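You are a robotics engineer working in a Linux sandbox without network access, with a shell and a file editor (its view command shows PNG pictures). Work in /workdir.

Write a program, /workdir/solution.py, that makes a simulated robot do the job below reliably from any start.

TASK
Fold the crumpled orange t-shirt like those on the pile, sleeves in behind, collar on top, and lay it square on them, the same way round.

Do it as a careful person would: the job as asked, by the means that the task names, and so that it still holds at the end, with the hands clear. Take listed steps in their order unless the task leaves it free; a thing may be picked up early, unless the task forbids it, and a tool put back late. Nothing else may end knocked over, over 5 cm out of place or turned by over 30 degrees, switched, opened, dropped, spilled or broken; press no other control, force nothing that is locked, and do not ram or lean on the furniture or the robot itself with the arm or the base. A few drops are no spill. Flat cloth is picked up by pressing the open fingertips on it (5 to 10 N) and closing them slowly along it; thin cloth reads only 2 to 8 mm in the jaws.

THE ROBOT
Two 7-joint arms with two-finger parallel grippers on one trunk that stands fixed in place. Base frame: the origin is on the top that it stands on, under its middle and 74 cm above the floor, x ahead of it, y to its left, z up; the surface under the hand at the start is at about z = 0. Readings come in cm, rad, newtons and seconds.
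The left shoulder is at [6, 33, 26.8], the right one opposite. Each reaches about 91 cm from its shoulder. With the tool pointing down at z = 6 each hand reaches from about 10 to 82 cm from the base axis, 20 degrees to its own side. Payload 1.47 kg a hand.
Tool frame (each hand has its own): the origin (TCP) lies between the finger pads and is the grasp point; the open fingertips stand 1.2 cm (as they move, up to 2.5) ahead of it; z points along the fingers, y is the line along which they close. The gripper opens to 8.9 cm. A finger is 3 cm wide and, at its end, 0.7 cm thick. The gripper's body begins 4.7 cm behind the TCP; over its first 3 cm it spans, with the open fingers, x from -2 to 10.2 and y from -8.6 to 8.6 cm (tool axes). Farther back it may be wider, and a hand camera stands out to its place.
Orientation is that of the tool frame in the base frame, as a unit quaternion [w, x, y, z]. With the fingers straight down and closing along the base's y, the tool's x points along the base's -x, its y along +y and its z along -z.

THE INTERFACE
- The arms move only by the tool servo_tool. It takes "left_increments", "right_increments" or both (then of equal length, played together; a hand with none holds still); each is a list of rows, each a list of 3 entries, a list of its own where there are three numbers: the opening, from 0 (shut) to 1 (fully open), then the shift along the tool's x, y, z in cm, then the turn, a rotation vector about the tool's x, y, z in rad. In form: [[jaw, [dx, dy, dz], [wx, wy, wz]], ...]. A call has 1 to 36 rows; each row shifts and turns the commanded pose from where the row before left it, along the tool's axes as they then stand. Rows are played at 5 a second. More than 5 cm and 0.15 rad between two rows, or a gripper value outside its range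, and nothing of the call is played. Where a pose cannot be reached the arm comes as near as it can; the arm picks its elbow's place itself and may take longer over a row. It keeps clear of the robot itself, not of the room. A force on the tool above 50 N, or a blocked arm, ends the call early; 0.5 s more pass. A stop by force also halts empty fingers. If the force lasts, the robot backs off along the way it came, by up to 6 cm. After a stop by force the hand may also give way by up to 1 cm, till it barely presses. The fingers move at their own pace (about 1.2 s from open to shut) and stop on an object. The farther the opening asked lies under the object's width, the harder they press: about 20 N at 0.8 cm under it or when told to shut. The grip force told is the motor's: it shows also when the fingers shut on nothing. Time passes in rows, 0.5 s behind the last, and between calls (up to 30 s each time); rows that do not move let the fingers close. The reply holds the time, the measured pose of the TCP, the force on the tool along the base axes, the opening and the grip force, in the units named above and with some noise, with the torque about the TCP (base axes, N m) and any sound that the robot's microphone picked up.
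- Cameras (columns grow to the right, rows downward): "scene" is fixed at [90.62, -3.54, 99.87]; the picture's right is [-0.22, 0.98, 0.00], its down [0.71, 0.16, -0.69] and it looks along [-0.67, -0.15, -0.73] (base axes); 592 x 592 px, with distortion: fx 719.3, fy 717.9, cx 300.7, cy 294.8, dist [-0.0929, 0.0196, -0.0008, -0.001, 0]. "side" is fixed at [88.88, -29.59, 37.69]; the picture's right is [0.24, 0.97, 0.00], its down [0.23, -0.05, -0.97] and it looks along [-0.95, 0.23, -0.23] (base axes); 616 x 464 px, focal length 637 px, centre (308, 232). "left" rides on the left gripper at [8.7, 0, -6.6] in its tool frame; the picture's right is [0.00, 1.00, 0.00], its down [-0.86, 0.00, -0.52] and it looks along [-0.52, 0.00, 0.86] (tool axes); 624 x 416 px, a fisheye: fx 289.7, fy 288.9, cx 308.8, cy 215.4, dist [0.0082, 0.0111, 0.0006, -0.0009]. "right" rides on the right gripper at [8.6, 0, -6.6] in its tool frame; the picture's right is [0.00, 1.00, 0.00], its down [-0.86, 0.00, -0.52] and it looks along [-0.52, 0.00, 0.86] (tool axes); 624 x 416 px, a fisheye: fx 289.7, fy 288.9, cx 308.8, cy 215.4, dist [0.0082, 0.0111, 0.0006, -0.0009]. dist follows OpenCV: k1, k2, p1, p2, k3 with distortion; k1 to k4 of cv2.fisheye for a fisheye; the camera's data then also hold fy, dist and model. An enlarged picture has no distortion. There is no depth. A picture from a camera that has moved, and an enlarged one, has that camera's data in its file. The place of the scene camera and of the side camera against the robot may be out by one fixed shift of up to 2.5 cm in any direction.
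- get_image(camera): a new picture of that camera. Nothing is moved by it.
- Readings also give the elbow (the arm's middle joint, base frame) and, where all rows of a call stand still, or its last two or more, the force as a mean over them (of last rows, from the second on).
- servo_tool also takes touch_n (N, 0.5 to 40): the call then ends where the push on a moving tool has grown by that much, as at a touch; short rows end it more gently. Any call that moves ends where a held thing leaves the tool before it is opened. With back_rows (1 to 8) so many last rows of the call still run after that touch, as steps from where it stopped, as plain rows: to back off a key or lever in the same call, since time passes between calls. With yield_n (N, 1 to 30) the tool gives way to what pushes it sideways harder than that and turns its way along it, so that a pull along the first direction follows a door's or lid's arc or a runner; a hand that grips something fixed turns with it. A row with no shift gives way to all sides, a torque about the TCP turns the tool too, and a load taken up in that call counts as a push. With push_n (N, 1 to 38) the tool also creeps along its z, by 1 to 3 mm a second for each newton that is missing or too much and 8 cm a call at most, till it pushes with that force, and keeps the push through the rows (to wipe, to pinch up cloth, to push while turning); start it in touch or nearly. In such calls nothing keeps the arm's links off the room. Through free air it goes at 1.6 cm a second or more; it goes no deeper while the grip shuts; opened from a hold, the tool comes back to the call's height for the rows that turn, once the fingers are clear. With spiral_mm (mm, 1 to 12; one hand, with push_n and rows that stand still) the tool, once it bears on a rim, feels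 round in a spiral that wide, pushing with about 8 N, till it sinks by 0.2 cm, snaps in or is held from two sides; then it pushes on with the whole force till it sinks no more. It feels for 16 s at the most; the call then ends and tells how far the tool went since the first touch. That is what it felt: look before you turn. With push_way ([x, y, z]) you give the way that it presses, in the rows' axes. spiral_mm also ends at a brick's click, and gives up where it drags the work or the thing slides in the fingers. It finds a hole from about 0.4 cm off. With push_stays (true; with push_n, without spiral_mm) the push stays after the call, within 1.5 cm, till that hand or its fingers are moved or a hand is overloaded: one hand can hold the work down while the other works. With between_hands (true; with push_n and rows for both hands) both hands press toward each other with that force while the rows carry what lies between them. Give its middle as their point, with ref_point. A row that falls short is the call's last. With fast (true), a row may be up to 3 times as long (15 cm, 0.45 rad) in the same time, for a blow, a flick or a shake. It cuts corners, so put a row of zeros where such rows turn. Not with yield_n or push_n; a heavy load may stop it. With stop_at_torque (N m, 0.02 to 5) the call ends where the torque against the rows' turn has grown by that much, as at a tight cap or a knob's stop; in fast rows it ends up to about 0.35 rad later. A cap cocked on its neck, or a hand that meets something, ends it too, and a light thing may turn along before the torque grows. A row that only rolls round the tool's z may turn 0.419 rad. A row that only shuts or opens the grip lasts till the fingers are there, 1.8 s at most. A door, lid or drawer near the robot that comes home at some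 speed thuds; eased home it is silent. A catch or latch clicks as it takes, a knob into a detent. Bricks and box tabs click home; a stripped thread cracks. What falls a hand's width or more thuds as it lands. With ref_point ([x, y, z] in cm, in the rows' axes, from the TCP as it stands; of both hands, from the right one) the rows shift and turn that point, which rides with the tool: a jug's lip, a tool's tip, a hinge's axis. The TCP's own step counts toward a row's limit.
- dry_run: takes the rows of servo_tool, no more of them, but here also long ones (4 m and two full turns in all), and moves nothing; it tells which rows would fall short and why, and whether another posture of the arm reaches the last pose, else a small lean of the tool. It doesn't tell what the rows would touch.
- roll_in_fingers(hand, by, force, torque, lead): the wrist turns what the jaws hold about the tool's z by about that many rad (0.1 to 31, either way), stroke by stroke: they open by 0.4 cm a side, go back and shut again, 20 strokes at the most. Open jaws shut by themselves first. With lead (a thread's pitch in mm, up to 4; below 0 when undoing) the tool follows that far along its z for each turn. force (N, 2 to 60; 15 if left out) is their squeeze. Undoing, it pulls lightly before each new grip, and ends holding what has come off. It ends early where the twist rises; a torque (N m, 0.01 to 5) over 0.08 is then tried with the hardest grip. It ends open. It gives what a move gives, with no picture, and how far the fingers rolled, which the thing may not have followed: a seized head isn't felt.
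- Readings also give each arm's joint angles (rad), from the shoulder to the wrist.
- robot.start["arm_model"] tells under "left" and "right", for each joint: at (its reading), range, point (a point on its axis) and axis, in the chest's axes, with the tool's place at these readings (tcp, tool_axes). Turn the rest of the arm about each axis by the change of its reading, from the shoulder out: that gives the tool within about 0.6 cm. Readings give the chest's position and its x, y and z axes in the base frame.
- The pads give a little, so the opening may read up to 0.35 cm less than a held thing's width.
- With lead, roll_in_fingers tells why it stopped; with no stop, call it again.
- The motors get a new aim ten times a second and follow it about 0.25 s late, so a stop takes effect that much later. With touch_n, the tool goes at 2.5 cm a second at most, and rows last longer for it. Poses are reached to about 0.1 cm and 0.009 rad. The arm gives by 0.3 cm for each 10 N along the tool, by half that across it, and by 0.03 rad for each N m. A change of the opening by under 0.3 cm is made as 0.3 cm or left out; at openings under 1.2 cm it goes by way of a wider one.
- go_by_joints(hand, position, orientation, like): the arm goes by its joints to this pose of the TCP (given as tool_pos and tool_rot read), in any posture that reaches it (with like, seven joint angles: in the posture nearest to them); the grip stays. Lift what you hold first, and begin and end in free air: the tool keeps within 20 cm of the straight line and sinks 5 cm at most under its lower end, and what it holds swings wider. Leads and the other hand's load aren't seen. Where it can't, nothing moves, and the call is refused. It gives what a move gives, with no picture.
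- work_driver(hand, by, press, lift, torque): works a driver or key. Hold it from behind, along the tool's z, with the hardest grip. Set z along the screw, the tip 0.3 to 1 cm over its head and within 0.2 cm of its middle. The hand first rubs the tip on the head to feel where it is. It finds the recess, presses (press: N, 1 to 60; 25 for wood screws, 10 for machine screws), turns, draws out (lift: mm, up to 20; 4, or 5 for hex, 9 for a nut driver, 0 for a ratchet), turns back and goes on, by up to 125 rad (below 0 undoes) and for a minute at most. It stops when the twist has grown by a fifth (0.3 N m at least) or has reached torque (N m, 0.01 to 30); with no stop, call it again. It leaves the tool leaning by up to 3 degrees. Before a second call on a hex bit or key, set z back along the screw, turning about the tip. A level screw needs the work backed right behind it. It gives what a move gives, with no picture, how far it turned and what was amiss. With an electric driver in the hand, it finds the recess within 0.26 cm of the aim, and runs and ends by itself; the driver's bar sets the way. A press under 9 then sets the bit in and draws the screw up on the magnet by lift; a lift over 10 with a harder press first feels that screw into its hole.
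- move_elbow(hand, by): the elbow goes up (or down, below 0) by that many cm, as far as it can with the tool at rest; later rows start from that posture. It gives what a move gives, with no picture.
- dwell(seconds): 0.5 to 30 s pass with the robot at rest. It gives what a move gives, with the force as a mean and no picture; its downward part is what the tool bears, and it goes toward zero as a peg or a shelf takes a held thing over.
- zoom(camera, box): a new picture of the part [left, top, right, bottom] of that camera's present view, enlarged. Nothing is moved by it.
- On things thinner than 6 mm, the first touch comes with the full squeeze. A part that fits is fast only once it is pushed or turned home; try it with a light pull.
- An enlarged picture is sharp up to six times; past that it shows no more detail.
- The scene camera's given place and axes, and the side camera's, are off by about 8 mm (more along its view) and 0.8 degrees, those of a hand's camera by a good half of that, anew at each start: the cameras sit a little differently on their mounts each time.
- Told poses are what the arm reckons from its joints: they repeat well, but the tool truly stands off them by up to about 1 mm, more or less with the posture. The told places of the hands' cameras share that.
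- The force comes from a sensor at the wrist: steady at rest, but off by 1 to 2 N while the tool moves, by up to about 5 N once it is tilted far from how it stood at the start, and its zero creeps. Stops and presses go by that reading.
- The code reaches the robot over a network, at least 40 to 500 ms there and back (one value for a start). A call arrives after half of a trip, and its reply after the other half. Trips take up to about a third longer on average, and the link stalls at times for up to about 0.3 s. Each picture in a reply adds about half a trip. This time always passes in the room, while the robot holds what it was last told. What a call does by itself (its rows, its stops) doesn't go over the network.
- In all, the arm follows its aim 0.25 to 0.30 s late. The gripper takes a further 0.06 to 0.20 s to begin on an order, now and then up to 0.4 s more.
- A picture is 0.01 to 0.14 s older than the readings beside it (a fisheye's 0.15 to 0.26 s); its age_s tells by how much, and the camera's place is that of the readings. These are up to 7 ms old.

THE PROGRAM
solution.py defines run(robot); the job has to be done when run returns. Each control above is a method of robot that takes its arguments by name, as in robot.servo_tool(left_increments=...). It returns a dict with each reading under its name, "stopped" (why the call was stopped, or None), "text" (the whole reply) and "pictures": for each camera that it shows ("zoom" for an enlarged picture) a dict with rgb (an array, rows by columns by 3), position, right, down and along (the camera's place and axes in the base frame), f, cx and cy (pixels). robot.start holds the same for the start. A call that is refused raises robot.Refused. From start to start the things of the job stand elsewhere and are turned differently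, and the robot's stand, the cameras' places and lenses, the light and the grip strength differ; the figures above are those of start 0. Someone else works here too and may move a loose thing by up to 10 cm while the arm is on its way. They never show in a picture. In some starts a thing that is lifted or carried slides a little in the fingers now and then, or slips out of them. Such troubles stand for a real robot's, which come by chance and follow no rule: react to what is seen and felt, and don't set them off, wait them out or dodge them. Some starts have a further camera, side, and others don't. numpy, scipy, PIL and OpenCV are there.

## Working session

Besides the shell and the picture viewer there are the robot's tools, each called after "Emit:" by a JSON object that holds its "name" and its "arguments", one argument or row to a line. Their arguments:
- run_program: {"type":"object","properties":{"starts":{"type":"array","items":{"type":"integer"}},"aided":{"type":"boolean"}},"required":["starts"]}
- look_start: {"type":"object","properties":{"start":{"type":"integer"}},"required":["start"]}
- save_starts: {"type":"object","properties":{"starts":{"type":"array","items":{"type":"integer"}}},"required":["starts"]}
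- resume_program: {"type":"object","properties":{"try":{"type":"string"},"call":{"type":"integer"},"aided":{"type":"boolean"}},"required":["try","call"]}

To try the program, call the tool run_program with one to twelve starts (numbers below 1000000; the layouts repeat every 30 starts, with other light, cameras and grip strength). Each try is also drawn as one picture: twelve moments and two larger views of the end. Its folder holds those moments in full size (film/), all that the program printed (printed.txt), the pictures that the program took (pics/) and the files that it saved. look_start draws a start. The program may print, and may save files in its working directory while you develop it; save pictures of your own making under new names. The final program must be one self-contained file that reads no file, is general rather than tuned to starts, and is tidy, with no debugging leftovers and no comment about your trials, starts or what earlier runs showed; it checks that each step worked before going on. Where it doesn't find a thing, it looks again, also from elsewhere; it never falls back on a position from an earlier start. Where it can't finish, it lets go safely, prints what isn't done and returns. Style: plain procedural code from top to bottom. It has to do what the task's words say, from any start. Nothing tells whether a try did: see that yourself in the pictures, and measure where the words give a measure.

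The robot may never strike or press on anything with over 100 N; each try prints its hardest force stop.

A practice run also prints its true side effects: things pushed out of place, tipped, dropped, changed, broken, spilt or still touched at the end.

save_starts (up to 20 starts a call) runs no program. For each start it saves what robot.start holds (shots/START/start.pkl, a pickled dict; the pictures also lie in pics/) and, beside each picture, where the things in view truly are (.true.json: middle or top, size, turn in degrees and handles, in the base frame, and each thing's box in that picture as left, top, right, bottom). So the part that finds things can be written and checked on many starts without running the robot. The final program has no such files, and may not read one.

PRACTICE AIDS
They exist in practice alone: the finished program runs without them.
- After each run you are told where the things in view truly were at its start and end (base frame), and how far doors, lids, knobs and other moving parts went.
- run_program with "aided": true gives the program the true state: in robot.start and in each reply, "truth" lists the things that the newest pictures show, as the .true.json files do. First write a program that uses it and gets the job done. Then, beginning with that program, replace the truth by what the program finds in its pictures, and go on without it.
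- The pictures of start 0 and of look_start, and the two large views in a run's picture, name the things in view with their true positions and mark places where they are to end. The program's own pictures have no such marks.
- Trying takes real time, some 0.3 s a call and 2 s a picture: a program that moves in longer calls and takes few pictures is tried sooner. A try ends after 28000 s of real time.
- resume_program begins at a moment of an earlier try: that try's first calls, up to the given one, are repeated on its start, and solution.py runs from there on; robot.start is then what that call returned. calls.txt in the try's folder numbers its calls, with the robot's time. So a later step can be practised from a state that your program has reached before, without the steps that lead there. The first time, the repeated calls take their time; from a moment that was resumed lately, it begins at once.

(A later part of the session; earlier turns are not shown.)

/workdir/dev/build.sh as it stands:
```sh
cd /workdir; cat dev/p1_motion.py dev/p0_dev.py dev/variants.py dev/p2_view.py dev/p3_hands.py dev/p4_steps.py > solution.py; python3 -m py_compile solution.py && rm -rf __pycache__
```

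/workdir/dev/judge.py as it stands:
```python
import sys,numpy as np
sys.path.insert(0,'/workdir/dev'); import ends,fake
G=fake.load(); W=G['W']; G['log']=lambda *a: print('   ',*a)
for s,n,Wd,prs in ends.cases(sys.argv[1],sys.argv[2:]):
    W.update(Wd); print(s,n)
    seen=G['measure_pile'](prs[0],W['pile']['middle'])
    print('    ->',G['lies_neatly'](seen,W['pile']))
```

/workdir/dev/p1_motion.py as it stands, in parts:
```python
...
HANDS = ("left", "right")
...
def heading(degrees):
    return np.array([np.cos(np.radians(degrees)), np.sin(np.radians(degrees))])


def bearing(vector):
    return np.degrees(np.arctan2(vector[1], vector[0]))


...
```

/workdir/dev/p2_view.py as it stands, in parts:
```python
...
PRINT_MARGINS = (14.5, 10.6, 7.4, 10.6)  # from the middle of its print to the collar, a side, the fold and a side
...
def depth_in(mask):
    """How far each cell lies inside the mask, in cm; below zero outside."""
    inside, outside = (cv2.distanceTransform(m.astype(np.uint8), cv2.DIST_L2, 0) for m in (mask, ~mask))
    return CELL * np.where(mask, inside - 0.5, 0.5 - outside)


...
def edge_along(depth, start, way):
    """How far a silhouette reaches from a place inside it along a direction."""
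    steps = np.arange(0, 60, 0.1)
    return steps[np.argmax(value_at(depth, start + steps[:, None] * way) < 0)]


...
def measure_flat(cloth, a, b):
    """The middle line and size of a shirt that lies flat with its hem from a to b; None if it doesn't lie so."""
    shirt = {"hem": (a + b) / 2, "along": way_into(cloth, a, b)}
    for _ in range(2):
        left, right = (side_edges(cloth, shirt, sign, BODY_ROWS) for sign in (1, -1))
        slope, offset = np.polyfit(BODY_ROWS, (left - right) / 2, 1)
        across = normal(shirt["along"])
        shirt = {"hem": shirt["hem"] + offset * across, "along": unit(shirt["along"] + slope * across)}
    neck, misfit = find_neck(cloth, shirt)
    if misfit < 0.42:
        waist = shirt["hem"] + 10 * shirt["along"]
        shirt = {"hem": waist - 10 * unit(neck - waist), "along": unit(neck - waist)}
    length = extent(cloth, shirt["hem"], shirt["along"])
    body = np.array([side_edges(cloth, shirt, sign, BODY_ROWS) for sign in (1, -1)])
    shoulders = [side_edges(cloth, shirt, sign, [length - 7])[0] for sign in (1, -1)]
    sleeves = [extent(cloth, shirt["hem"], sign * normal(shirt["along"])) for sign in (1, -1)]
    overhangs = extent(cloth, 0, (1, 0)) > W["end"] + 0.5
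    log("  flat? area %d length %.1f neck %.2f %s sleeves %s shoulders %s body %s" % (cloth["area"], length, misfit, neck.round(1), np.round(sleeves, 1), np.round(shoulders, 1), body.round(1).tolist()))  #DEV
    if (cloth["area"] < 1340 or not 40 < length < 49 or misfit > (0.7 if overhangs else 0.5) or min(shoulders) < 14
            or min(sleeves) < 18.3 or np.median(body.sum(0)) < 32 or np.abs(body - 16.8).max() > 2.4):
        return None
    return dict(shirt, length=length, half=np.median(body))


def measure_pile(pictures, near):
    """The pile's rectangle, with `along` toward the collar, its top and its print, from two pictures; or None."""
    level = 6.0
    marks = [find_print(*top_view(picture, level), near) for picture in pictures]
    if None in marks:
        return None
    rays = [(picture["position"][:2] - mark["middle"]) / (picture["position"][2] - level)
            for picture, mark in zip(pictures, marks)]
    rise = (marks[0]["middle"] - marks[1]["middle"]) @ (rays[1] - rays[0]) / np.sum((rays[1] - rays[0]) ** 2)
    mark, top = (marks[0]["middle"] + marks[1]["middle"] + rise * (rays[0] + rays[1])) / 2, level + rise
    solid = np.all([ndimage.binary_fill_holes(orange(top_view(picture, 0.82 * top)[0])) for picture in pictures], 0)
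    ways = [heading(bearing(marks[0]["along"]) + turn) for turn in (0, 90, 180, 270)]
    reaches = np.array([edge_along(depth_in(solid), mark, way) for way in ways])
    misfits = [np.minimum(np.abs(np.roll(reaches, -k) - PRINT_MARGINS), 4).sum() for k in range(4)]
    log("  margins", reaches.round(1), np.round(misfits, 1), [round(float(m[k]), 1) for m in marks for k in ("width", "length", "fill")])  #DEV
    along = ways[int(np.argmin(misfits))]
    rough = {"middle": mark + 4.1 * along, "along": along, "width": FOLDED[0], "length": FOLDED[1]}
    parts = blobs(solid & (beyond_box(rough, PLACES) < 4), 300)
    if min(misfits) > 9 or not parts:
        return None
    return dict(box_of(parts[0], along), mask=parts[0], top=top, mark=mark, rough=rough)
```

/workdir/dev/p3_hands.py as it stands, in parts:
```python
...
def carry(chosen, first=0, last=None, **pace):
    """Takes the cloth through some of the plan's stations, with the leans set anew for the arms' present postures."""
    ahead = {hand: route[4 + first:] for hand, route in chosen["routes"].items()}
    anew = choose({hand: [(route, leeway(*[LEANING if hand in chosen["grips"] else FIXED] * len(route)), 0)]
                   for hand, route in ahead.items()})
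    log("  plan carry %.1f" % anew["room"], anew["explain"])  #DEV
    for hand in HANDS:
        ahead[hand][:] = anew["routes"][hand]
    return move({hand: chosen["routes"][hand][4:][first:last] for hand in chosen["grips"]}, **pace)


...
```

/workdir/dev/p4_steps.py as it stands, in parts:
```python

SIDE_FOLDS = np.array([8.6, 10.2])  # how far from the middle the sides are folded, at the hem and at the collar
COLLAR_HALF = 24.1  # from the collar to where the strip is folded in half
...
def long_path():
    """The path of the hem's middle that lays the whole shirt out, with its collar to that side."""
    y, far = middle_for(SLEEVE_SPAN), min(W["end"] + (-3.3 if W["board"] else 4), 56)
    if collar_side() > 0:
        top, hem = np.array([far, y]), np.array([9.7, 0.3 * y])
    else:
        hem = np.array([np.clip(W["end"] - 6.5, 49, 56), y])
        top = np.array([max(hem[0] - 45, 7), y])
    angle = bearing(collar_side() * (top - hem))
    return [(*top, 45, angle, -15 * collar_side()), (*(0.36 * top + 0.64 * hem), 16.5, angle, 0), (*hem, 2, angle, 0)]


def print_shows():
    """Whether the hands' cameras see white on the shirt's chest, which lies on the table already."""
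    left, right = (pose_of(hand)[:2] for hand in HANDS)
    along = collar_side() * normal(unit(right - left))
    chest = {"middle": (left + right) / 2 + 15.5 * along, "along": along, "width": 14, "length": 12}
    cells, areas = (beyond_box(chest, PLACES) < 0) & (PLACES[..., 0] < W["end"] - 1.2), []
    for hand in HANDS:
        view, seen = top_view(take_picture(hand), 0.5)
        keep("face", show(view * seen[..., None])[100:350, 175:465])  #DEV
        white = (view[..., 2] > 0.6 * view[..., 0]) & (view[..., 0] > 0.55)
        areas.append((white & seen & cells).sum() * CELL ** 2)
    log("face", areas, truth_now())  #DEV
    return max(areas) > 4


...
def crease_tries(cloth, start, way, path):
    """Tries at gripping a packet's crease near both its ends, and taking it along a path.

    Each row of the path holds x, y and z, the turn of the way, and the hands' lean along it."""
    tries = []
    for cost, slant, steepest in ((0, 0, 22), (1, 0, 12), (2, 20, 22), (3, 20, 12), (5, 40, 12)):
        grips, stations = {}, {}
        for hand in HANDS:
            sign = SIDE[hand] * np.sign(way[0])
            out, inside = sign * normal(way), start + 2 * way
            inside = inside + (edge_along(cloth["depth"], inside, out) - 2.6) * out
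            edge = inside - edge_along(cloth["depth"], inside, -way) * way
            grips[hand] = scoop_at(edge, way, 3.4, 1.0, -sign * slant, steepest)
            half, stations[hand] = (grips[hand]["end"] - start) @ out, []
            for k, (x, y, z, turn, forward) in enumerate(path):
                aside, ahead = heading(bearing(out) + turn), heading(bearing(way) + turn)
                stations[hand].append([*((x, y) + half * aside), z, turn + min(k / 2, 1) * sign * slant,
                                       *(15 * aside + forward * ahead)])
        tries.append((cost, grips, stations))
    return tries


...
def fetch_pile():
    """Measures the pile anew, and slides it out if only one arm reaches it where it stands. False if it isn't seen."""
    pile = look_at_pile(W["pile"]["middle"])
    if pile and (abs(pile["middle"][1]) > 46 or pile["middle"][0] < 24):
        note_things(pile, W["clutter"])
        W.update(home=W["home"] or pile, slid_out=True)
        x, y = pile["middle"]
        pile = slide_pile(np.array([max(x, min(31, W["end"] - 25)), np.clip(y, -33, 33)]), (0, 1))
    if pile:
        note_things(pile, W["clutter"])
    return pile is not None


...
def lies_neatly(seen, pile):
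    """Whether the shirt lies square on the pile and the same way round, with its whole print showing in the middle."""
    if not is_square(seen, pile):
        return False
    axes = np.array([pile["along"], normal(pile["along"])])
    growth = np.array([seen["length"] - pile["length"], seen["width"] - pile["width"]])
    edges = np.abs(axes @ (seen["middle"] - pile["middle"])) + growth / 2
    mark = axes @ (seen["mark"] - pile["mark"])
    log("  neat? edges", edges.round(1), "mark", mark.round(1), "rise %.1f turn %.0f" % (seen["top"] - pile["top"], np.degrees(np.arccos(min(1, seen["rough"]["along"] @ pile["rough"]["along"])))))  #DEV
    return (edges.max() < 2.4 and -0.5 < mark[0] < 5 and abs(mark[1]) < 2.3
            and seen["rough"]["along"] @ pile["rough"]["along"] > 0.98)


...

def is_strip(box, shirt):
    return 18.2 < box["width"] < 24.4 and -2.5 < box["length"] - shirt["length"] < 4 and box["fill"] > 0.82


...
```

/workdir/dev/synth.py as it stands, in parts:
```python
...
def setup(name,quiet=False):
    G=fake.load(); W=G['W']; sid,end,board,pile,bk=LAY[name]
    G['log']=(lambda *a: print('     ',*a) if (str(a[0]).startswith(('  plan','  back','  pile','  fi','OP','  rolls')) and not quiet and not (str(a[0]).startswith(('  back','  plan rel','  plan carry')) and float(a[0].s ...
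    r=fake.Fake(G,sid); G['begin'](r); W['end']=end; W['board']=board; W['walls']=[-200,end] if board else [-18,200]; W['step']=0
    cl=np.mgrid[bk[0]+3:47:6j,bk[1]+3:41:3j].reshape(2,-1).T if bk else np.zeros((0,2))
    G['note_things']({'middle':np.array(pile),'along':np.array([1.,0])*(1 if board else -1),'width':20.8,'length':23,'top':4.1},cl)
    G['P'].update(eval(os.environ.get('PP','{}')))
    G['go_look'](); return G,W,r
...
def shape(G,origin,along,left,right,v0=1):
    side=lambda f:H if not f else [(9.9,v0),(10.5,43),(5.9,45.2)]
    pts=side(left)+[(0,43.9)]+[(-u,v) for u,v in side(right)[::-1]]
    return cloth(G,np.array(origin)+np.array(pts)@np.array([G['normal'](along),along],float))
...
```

```bash
cd /workdir; python3 - <<'E'
def sub(p,pairs):
    s=open(p).read()
    for a,b in pairs:
        assert s.count(a)==1,(a,s.count(a)); s=s.replace(a,b)
    open(p,'w').write(s)
sub('dev/p2_view.py',[('''    ways = [heading(bearing(marks[0]["along"]) + turn) for turn in (0, 90, 180, 270)]
    reaches = np.array([edge_along(depth_in(solid), mark, way) for way in ways])
    misfits = [np.minimum(np.abs(np.roll(reaches, -k) - PRINT_MARGINS), 4).sum() for k in range(4)]
''','''    ways = [heading(bearing(marks[0]["along"]) + turn) for turn in (90, 180, 270, 0)]
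    reaches = np.array([edge_along(depth_in(solid), mark, way) for way in ways])
    misfits = [np.minimum(np.abs(np.roll(reaches, k) - PRINT_MARGINS), 4).sum() for k in (0, 2)]
'''),('along = ways[int(np.argmin(misfits))]','along = ways[2 * int(np.argmin(misfits))]'),('if min(misfits) > 9 or','if min(misfits) > 10 or'),
('min(sleeves) < 18.3','min(sleeves) < 17.4')])
sub('dev/p3_hands.py',[('''    """Takes the cloth through some of the plan's stations, with the leans set anew for the arms' present postures."""
''','''    """Takes the cloth through some of the plan's stations, with the leans set anew for the arms' present postures.

    False if the robot stopped short, or if the lift has left the arms in postures with no room to go on."""
'''),('''    for hand in HANDS:
        ahead[hand][:] = anew''','''    if first and anew["room"] < -3:
        return False
    for hand in HANDS:
        ahead[hand][:] = anew''')])
sub('dev/p4_steps.py',[('np.array([8.6, 10.2])','np.array([8.2, 9.7])'),('np.array([9.7, 0.3 * y])','np.array([10.5, 0.3 * y])'),
('''    for cost, slant, steepest in ((0, 0, 22), (1, 0, 12), (2, 20, 22), (3, 20, 12), (5, 40, 12)):
''','''    for slant in (0, 20, 40):
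'''),('3.4, 1.0, -sign * slant, steepest)','3.4, 1.0, -sign * slant, 12)'),
('''                                       *(15 * aside + forward * ahead)])
        tries.append((cost, grips, stations))''','''                                       *(15 * aside + forward * ahead)])
        tries.append((slant / 10, grips, stations))'''),
('''def is_strip(box, shirt):
    return 18.2 < box["width"] < 24.4 and -2.5 < box["length"] - shirt["length"] < 4 and box["fill"] > 0.82''','''def is_strip(box):
    return 18 < box["width"] < 24 and 41.5 < box["length"] < 50 and box["fill"] > 0.8'''),('is_strip(box, shirt):','is_strip(box):'),
('abs(mark[1]) < 2.3','abs(mark[1]) < 2.8'),('W["end"] - 25)','W["end"] - 23.5)')])
E
sh dev/build.sh; cat > dev/t3.py <<'E'
import sys,os,time,numpy as np
sys.path.insert(0,'/workdir/dev'); import synth
for name in sys.argv[1:]:
    G,W,r=synth.setup(name,quiet=True); print(name)
    G['log']=lambda *a: print('     ',*[str(x)[:150] for x in a]) if str(a[0]).startswith(('  place','  plan slide',"  plan ['left', ")) or (str(a[0]).startswith(('  plan rel','  plan carry')) and float(a[0].split()[-1])<1.5) else None
    path=G['long_path'](); al=G['collar_side']()*G['heading'](path[2][3]); o=np.array(path[2][:2])-3.0*al
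    G['look_at_pile']=lambda near:dict(W['pile'])
    G['fetch_pile']()
    if W['slid_out']: G['note_things'](dict(W['pile'],middle=W['pile']['middle']-[1.3,0],along=G['heading'](10)),W['clutter'])
    for sl,dy in ((-2,3),(1.5,-3)):
        G['go_look'](); c=synth.shape(G,o+sl*al+[0,dy],al,1,1,22); r.q6=9; print('  ',G['put_on_pile'](c,G['box_of'](c['mask'],al)),c['middle'].round(),'q6 %.2f'%r.q6)
    if W['slid_out']: G['go_look'](); G['return_pile']()
E
(python3 dev/t3.py A32 A42 B58 > /tmp/o1 2>&1 & python3 dev/t3.py B53 B63 > /tmp/o2 2>&1; wait); cat /tmp/o1 /tmp/o2 | cut -c1-190; python3 dev/judge.py 043 | grep -E "^[0-9]|->" | paste -sd' '
```

```text
A32
        plan ['left', 'right'] room 2.5 cost 1.6 it3 bend 4.8  tilts [11, 0]
        place [[[266.0, 1.0, 11.0], [266.0, -11.0, 12.0], [266.0, 7.0, 14.0], [270.0, 52.0, 15.0]], [[86.0, 0.0, 0.0], [86.0, -12.0, 1.0], [86.0, 9.0, -16.0], [90.0
   True [39. -1.] q6 0.26
        plan ['left', 'right'] room 1.9 cost 2.5 it2 bend 1.5 Ljoints 2.2@3 Lwalls 2.1@9 Rjoints 1.9@3 tilts [7, 2]
        place [[[266.0, 1.0, 8.0], [266.0, -11.0, 8.0], [266.0, 10.0, 13.0], [270.0, 52.0, 15.0]], [[86.0, -0.0, -2.0], [86.0, -12.0, -2.0], [86.0, 9.0, -16.0], [90
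   True [42. -7.] q6 0.14
A42
        plan ['left', 'right'] room 2.3 cost 1.6 it5 bend 2.0  tilts [9, 2]
        place [[[270.0, 0.0, 9.0], [270.0, -12.0, 9.0], [270.0, 9.0, 14.0], [270.0, 52.0, 15.0]], [[90.0, -0.0, -3.0], [90.0, -12.0, -3.0], [90.0, 10.0, -15.0], [90
   True [39.  3.] q6 0.25
        plan ['left', 'right'] room 2.8 cost 1.1 it8 bend 5.5  tilts [13, 2]
        place [[[270.0, 0.0, 14.0], [270.0, -12.0, 14.0], [270.0, 14.0, 13.0], [270.0, 52.0, 15.0]], [[90.0, 0.0, 3.0], [90.0, -12.0, 3.0], [90.0, 10.0, -15.0], [90
   True [42. -3.] q6 0.29
B58
        plan slide 1.3 it7 bend 5.2 Rself 1.3@1 [ -6. -54.   0. 180. -11.   0.   1.]
        plan slide 5.0 it0 bend 0.0  [ 31. -67.   0.  90.  -0. -12.   1.]
        plan ['left', 'right'] room -3.4 cost 14.5 it3 bend 14.9 Rjoints 1.0@12 = -3.4@12 tilts [9, 3]
        plan ['left', 'right'] room 1.5 cost 7.3 it8 bend 21.1 Ljoints 2.0@2 Rjoints 2.1@2 = 1.5@11 tilts [13, 11]
        plan ['left', 'right'] room 0.8 cost 13.3 it8 bend 48.2 Ljoints 0.8@2 Rjoints 1.6@2 = 0.8@2 tilts [16, 12]
        place [[[110.0, -5.0, 13.0], [110.0, 7.0, 17.0], [90.0, -9.0, 4.0], [100.0, -28.0, 25.0]], [[70.0, -4.0, -11.0], [70.0, 7.0, -15.0], [90.0, 10.0, -27.0], [1
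   True [23.  3.] q6 0.20
        plan ['left', 'right'] room 1.6 cost 5.5 it8 bend 25.1 = 1.6@12 tilts [9, 21]
        plan ['left', 'right'] room 0.4 cost 10.4 it8 bend 30.8 Ljoints 1.0@2 = 0.4@12 tilts [23, 1]
        place [[[90.0, 0.0, 10.0], [90.0, 12.0, 10.0], [90.0, 0.0, 21.0], [100.0, -37.0, 41.0]], [[90.0, -0.0, -22.0], [90.0, 12.0, -22.0], [90.0, -5.0, -12.0], [10
   True [20. -3.] q6 0.29
        plan slide 2.7 it0 bend 0.0  [ 30. -18.   0. 270.   0.  12.   1.]
        plan slide 3.3 it0 bend 0.0  [ 45. -56.   0.   0.  12.  -0.   1.]
B53
        plan slide 2.1 it3 bend 3.0 Rself 2.1@1 [-11. -59.   0.   0. -12.   0.   1.]
        plan slide 5.0 it0 bend 0.0  [ 30. -72.   0.  90.  -0. -12.   1.]
        plan ['left', 'right'] room 2.0 cost 4.8 it7 bend 27.0 = 2.0@12 tilts [10, 21]
        plan ['left', 'right'] room -6.0 cost 20.0 it0 bend 0.0 = -6.0@12 tilts [0, 0]
        place [[[90.0, 0.0, 10.0], [90.0, 12.0, 10.0], [90.0, -5.0, 12.0], [100.0, -29.0, 41.0]], [[90.0, -0.0, -22.0], [90.0, 12.0, -22.0], [90.0, -5.0, -20.0], [1
   True [21. -0.] q6 0.30
        plan ['left', 'right'] room 2.6 cost 3.5 it7 bend 27.6  tilts [8, 23]
        plan ['left', 'right'] room -5.4 cost 19.8 it2 bend 8.7 Ljoints 1.9@6 Lmast -5.4@11 Rjoints 2.0@12 Rself 1.6@5 = -5.2@12 tilts [2, 8]
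        place [[[90.0, 0.0, 8.0], [90.0, 12.0, 8.0], [90.0, 1.0, 26.0], [100.0, -32.0, 45.0]], [[90.0, -0.0, -23.0], [90.0, 12.0, -23.0], [90.0, 13.0, -4.0], [100.0
   True [17. -6.] q6 0.29
        plan slide 2.4 it1 bend 0.6  [ 29. -18.   0. 270.   0.  14.   1.]
        plan slide 2.5 it4 bend 6.2  [ 45. -59.   0.   0.   2.  -0.   1.]
B63
        plan slide 2.6 it1 bend 1.5  [ -1. -59.   0. 180. -11.   0.   1.]
        plan slide 4.4 it0 bend 0.0  [ 31. -72.   0.  90.  -0. -12.   1.]
        plan ['left', 'right'] room 0.6 cost 10.9 it7 bend 61.5 Lmast 1.7@12 = 0.6@12 tilts [35, 16]
        plan ['left', 'right'] room -0.3 cost 10.0 it8 bend 13.9 Rreach 0.1@4 Rjoints 1.6@12 = -0.3@12 tilts [13, 11]
        plan ['left', 'right'] room -4.3 cost 20.5 it3 bend 18.8 Ljoints 1.7@2 Lmast -3.3@11 Ltable 1.6@12 Rjoints 1.5@12 = -4.3@12 tilts [12, 9]
        place [[[90.0, 0.0, 36.0], [90.0, 12.0, 36.0], [90.0, -10.0, 46.0], [100.0, -52.0, 48.0]], [[270.0, 0.0, 16.0], [270.0, 12.0, 16.0], [270.0, -12.0, 21.0], [
   True [28. -1.] q6 0.26
        plan ['left', 'right'] room 1.8 cost 4.6 it8 bend 22.1 = 1.8@12 tilts [11, 20]
        plan ['left', 'right'] room 2.6 cost 5.4 it6 bend 24.2  tilts [6, 20]
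        place [[[90.0, 0.0, 12.0], [90.0, 12.0, 12.0], [90.0, -14.0, 25.0], [100.0, -32.0, 41.0]], [[90.0, -0.0, -21.0], [90.0, 12.0, -21.0], [90.0, 8.0, -2.0], [10
   True [24. -7.] q6 0.27
        plan slide 2.7 it0 bend 0.0  [ 30. -18.   0. 270.   0.  12.   1.]
        plan slide 5.0 it0 bend 0.0  [ 45. -59.   0. 180.  12.  -0.   1.]
30 19     -> True 32 21     -> True 35 32     -> True 38 28     -> True 39 18     -> True 41 23     -> False 41 43     -> True 43 21     -> False 45 16     -> True 46 32     -> True 47 18     -> True 47 35     -> False 49 23     -> True
```

```bash
cd /workdir && cat dev/judge.py && python3 dev/judge.py 043 2>&1 | tail -40 && wc -l dev/p*.py
```

```text
import sys,numpy as np
sys.path.insert(0,'/workdir/dev'); import ends,fake
G=fake.load(); W=G['W']; G['log']=lambda *a: print('   ',*a)
for s,n,Wd,prs in ends.cases(sys.argv[1],sys.argv[2:]):
    W.update(Wd); print(s,n)
    seen=G['measure_pile'](prs[0],W['pile']['middle'])
    print('    ->',G['lies_neatly'](seen,W['pile']))
      neat? edges [0.8 0.8] mark [ 0.4 -0.2] rise 3.7 turn 2
    -> True
41 23
      margins [ 7.4 10.3 13.5  9. ] [9.9 2.9] [9.9, 12.8, 0.9, 9.8, 12.9, 0.9]
      square? growth -0.5 1.2 fill 0.82 out 1.9
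    -> False
41 43
      margins [ 9.5 10.5 12.4  9.3] [9.4 5.6] [9.8, 12.5, 0.9, 9.8, 12.6, 0.9]
      square? growth -0.3 -0.3 fill 0.91 out 0.6
      neat? edges [ 0.  -0.1] mark [ 1.9 -0.2] rise 3.9 turn 0
    -> True
43 21
      margins [15.7 10.2  6.9 10.1] [2.6 8.9] [9.8, 12.5, 0.9, 9.3, 12.9, 0.9]
      square? growth -0.1 1.4 fill 0.88 out 1.3
      neat? edges [1.1 2. ] mark [-1.7 -1.7] rise 3.8 turn 0
    -> False
45 16
      margins [12.5  9.9 10.2 11.7] [6.6 9.8] [10.1, 12.9, 0.9, 10.1, 12.9, 0.9]
      square? growth 1.0 2.2 fill 0.87 out 1.2
      neat? edges [0.5 1.2] mark [2.5 0.7] rise 3.4 turn 2
    -> True
46 32
      margins [14.  10.9  8.4  9.7] [2.7 9.2] [9.8, 12.7, 0.9, 10.2, 12.5, 0.9]
      square? growth 1.0 0.5 fill 0.90 out 0.6
      neat? edges [0.8 0.6] mark [ 0.2 -1.7] rise 3.2 turn 2
    -> True
47 18
      margins [ 7.3  9.7 14.3 11.2] [9.5 1.8] [9.2, 12.5, 0.9, 9.3, 12.7, 0.9]
      square? growth -0.3 2.4 fill 0.85 out 1.1
      neat? edges [1.1 1.3] mark [ 1.1 -1.3] rise 3.7 turn 7
    -> True
47 35
      margins [ 8.2 10.1 13.8 10.4] [8.7 2.2] [9.6, 12.6, 0.9, 9.6, 12.6, 0.9]
      square? growth 0.2 1.4 fill 0.87 out 1.5
    -> False
49 23
      margins [10.7 10.4 12.1  9.2] [9.4 7.3] [9.9, 12.8, 0.9, 10.1, 12.8, 0.9]
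      square? growth 0.5 -0.5 fill 0.91 out 0.6
      neat? edges [0.4 0. ] mark [ 3.2 -0.3] rise 4.0 turn 6
    -> True
    94 dev/p0_041.py
    85 dev/p0_dev.py
   288 dev/p1_043.py
   288 dev/p1_motion.py
   233 dev/p2_029.py
   271 dev/p2_043.py
   217 dev/p2_old.py
   273 dev/p2_view.py
   242 dev/p3_029.py
   244 dev/p3_030.py
   244 dev/p3_036.py
   244 dev/p3_041.py
   251 dev/p3_043.py
   255 dev/p3_hands.py
   185 dev/p3_old.py
   539 dev/p4_029.py
   556 dev/p4_030.py
   632 dev/p4_036.py
   650 dev/p4_041.py
   607 dev/p4_042.py
   641 dev/p4_043.py
   606 dev/p4_e1.py
   464 dev/p4_foldhold.py
   363 dev/p4_old.py
   500 dev/p4_spread.py
   641 dev/p4_steps.py
    30 dev/piles.py
  9643 total
```

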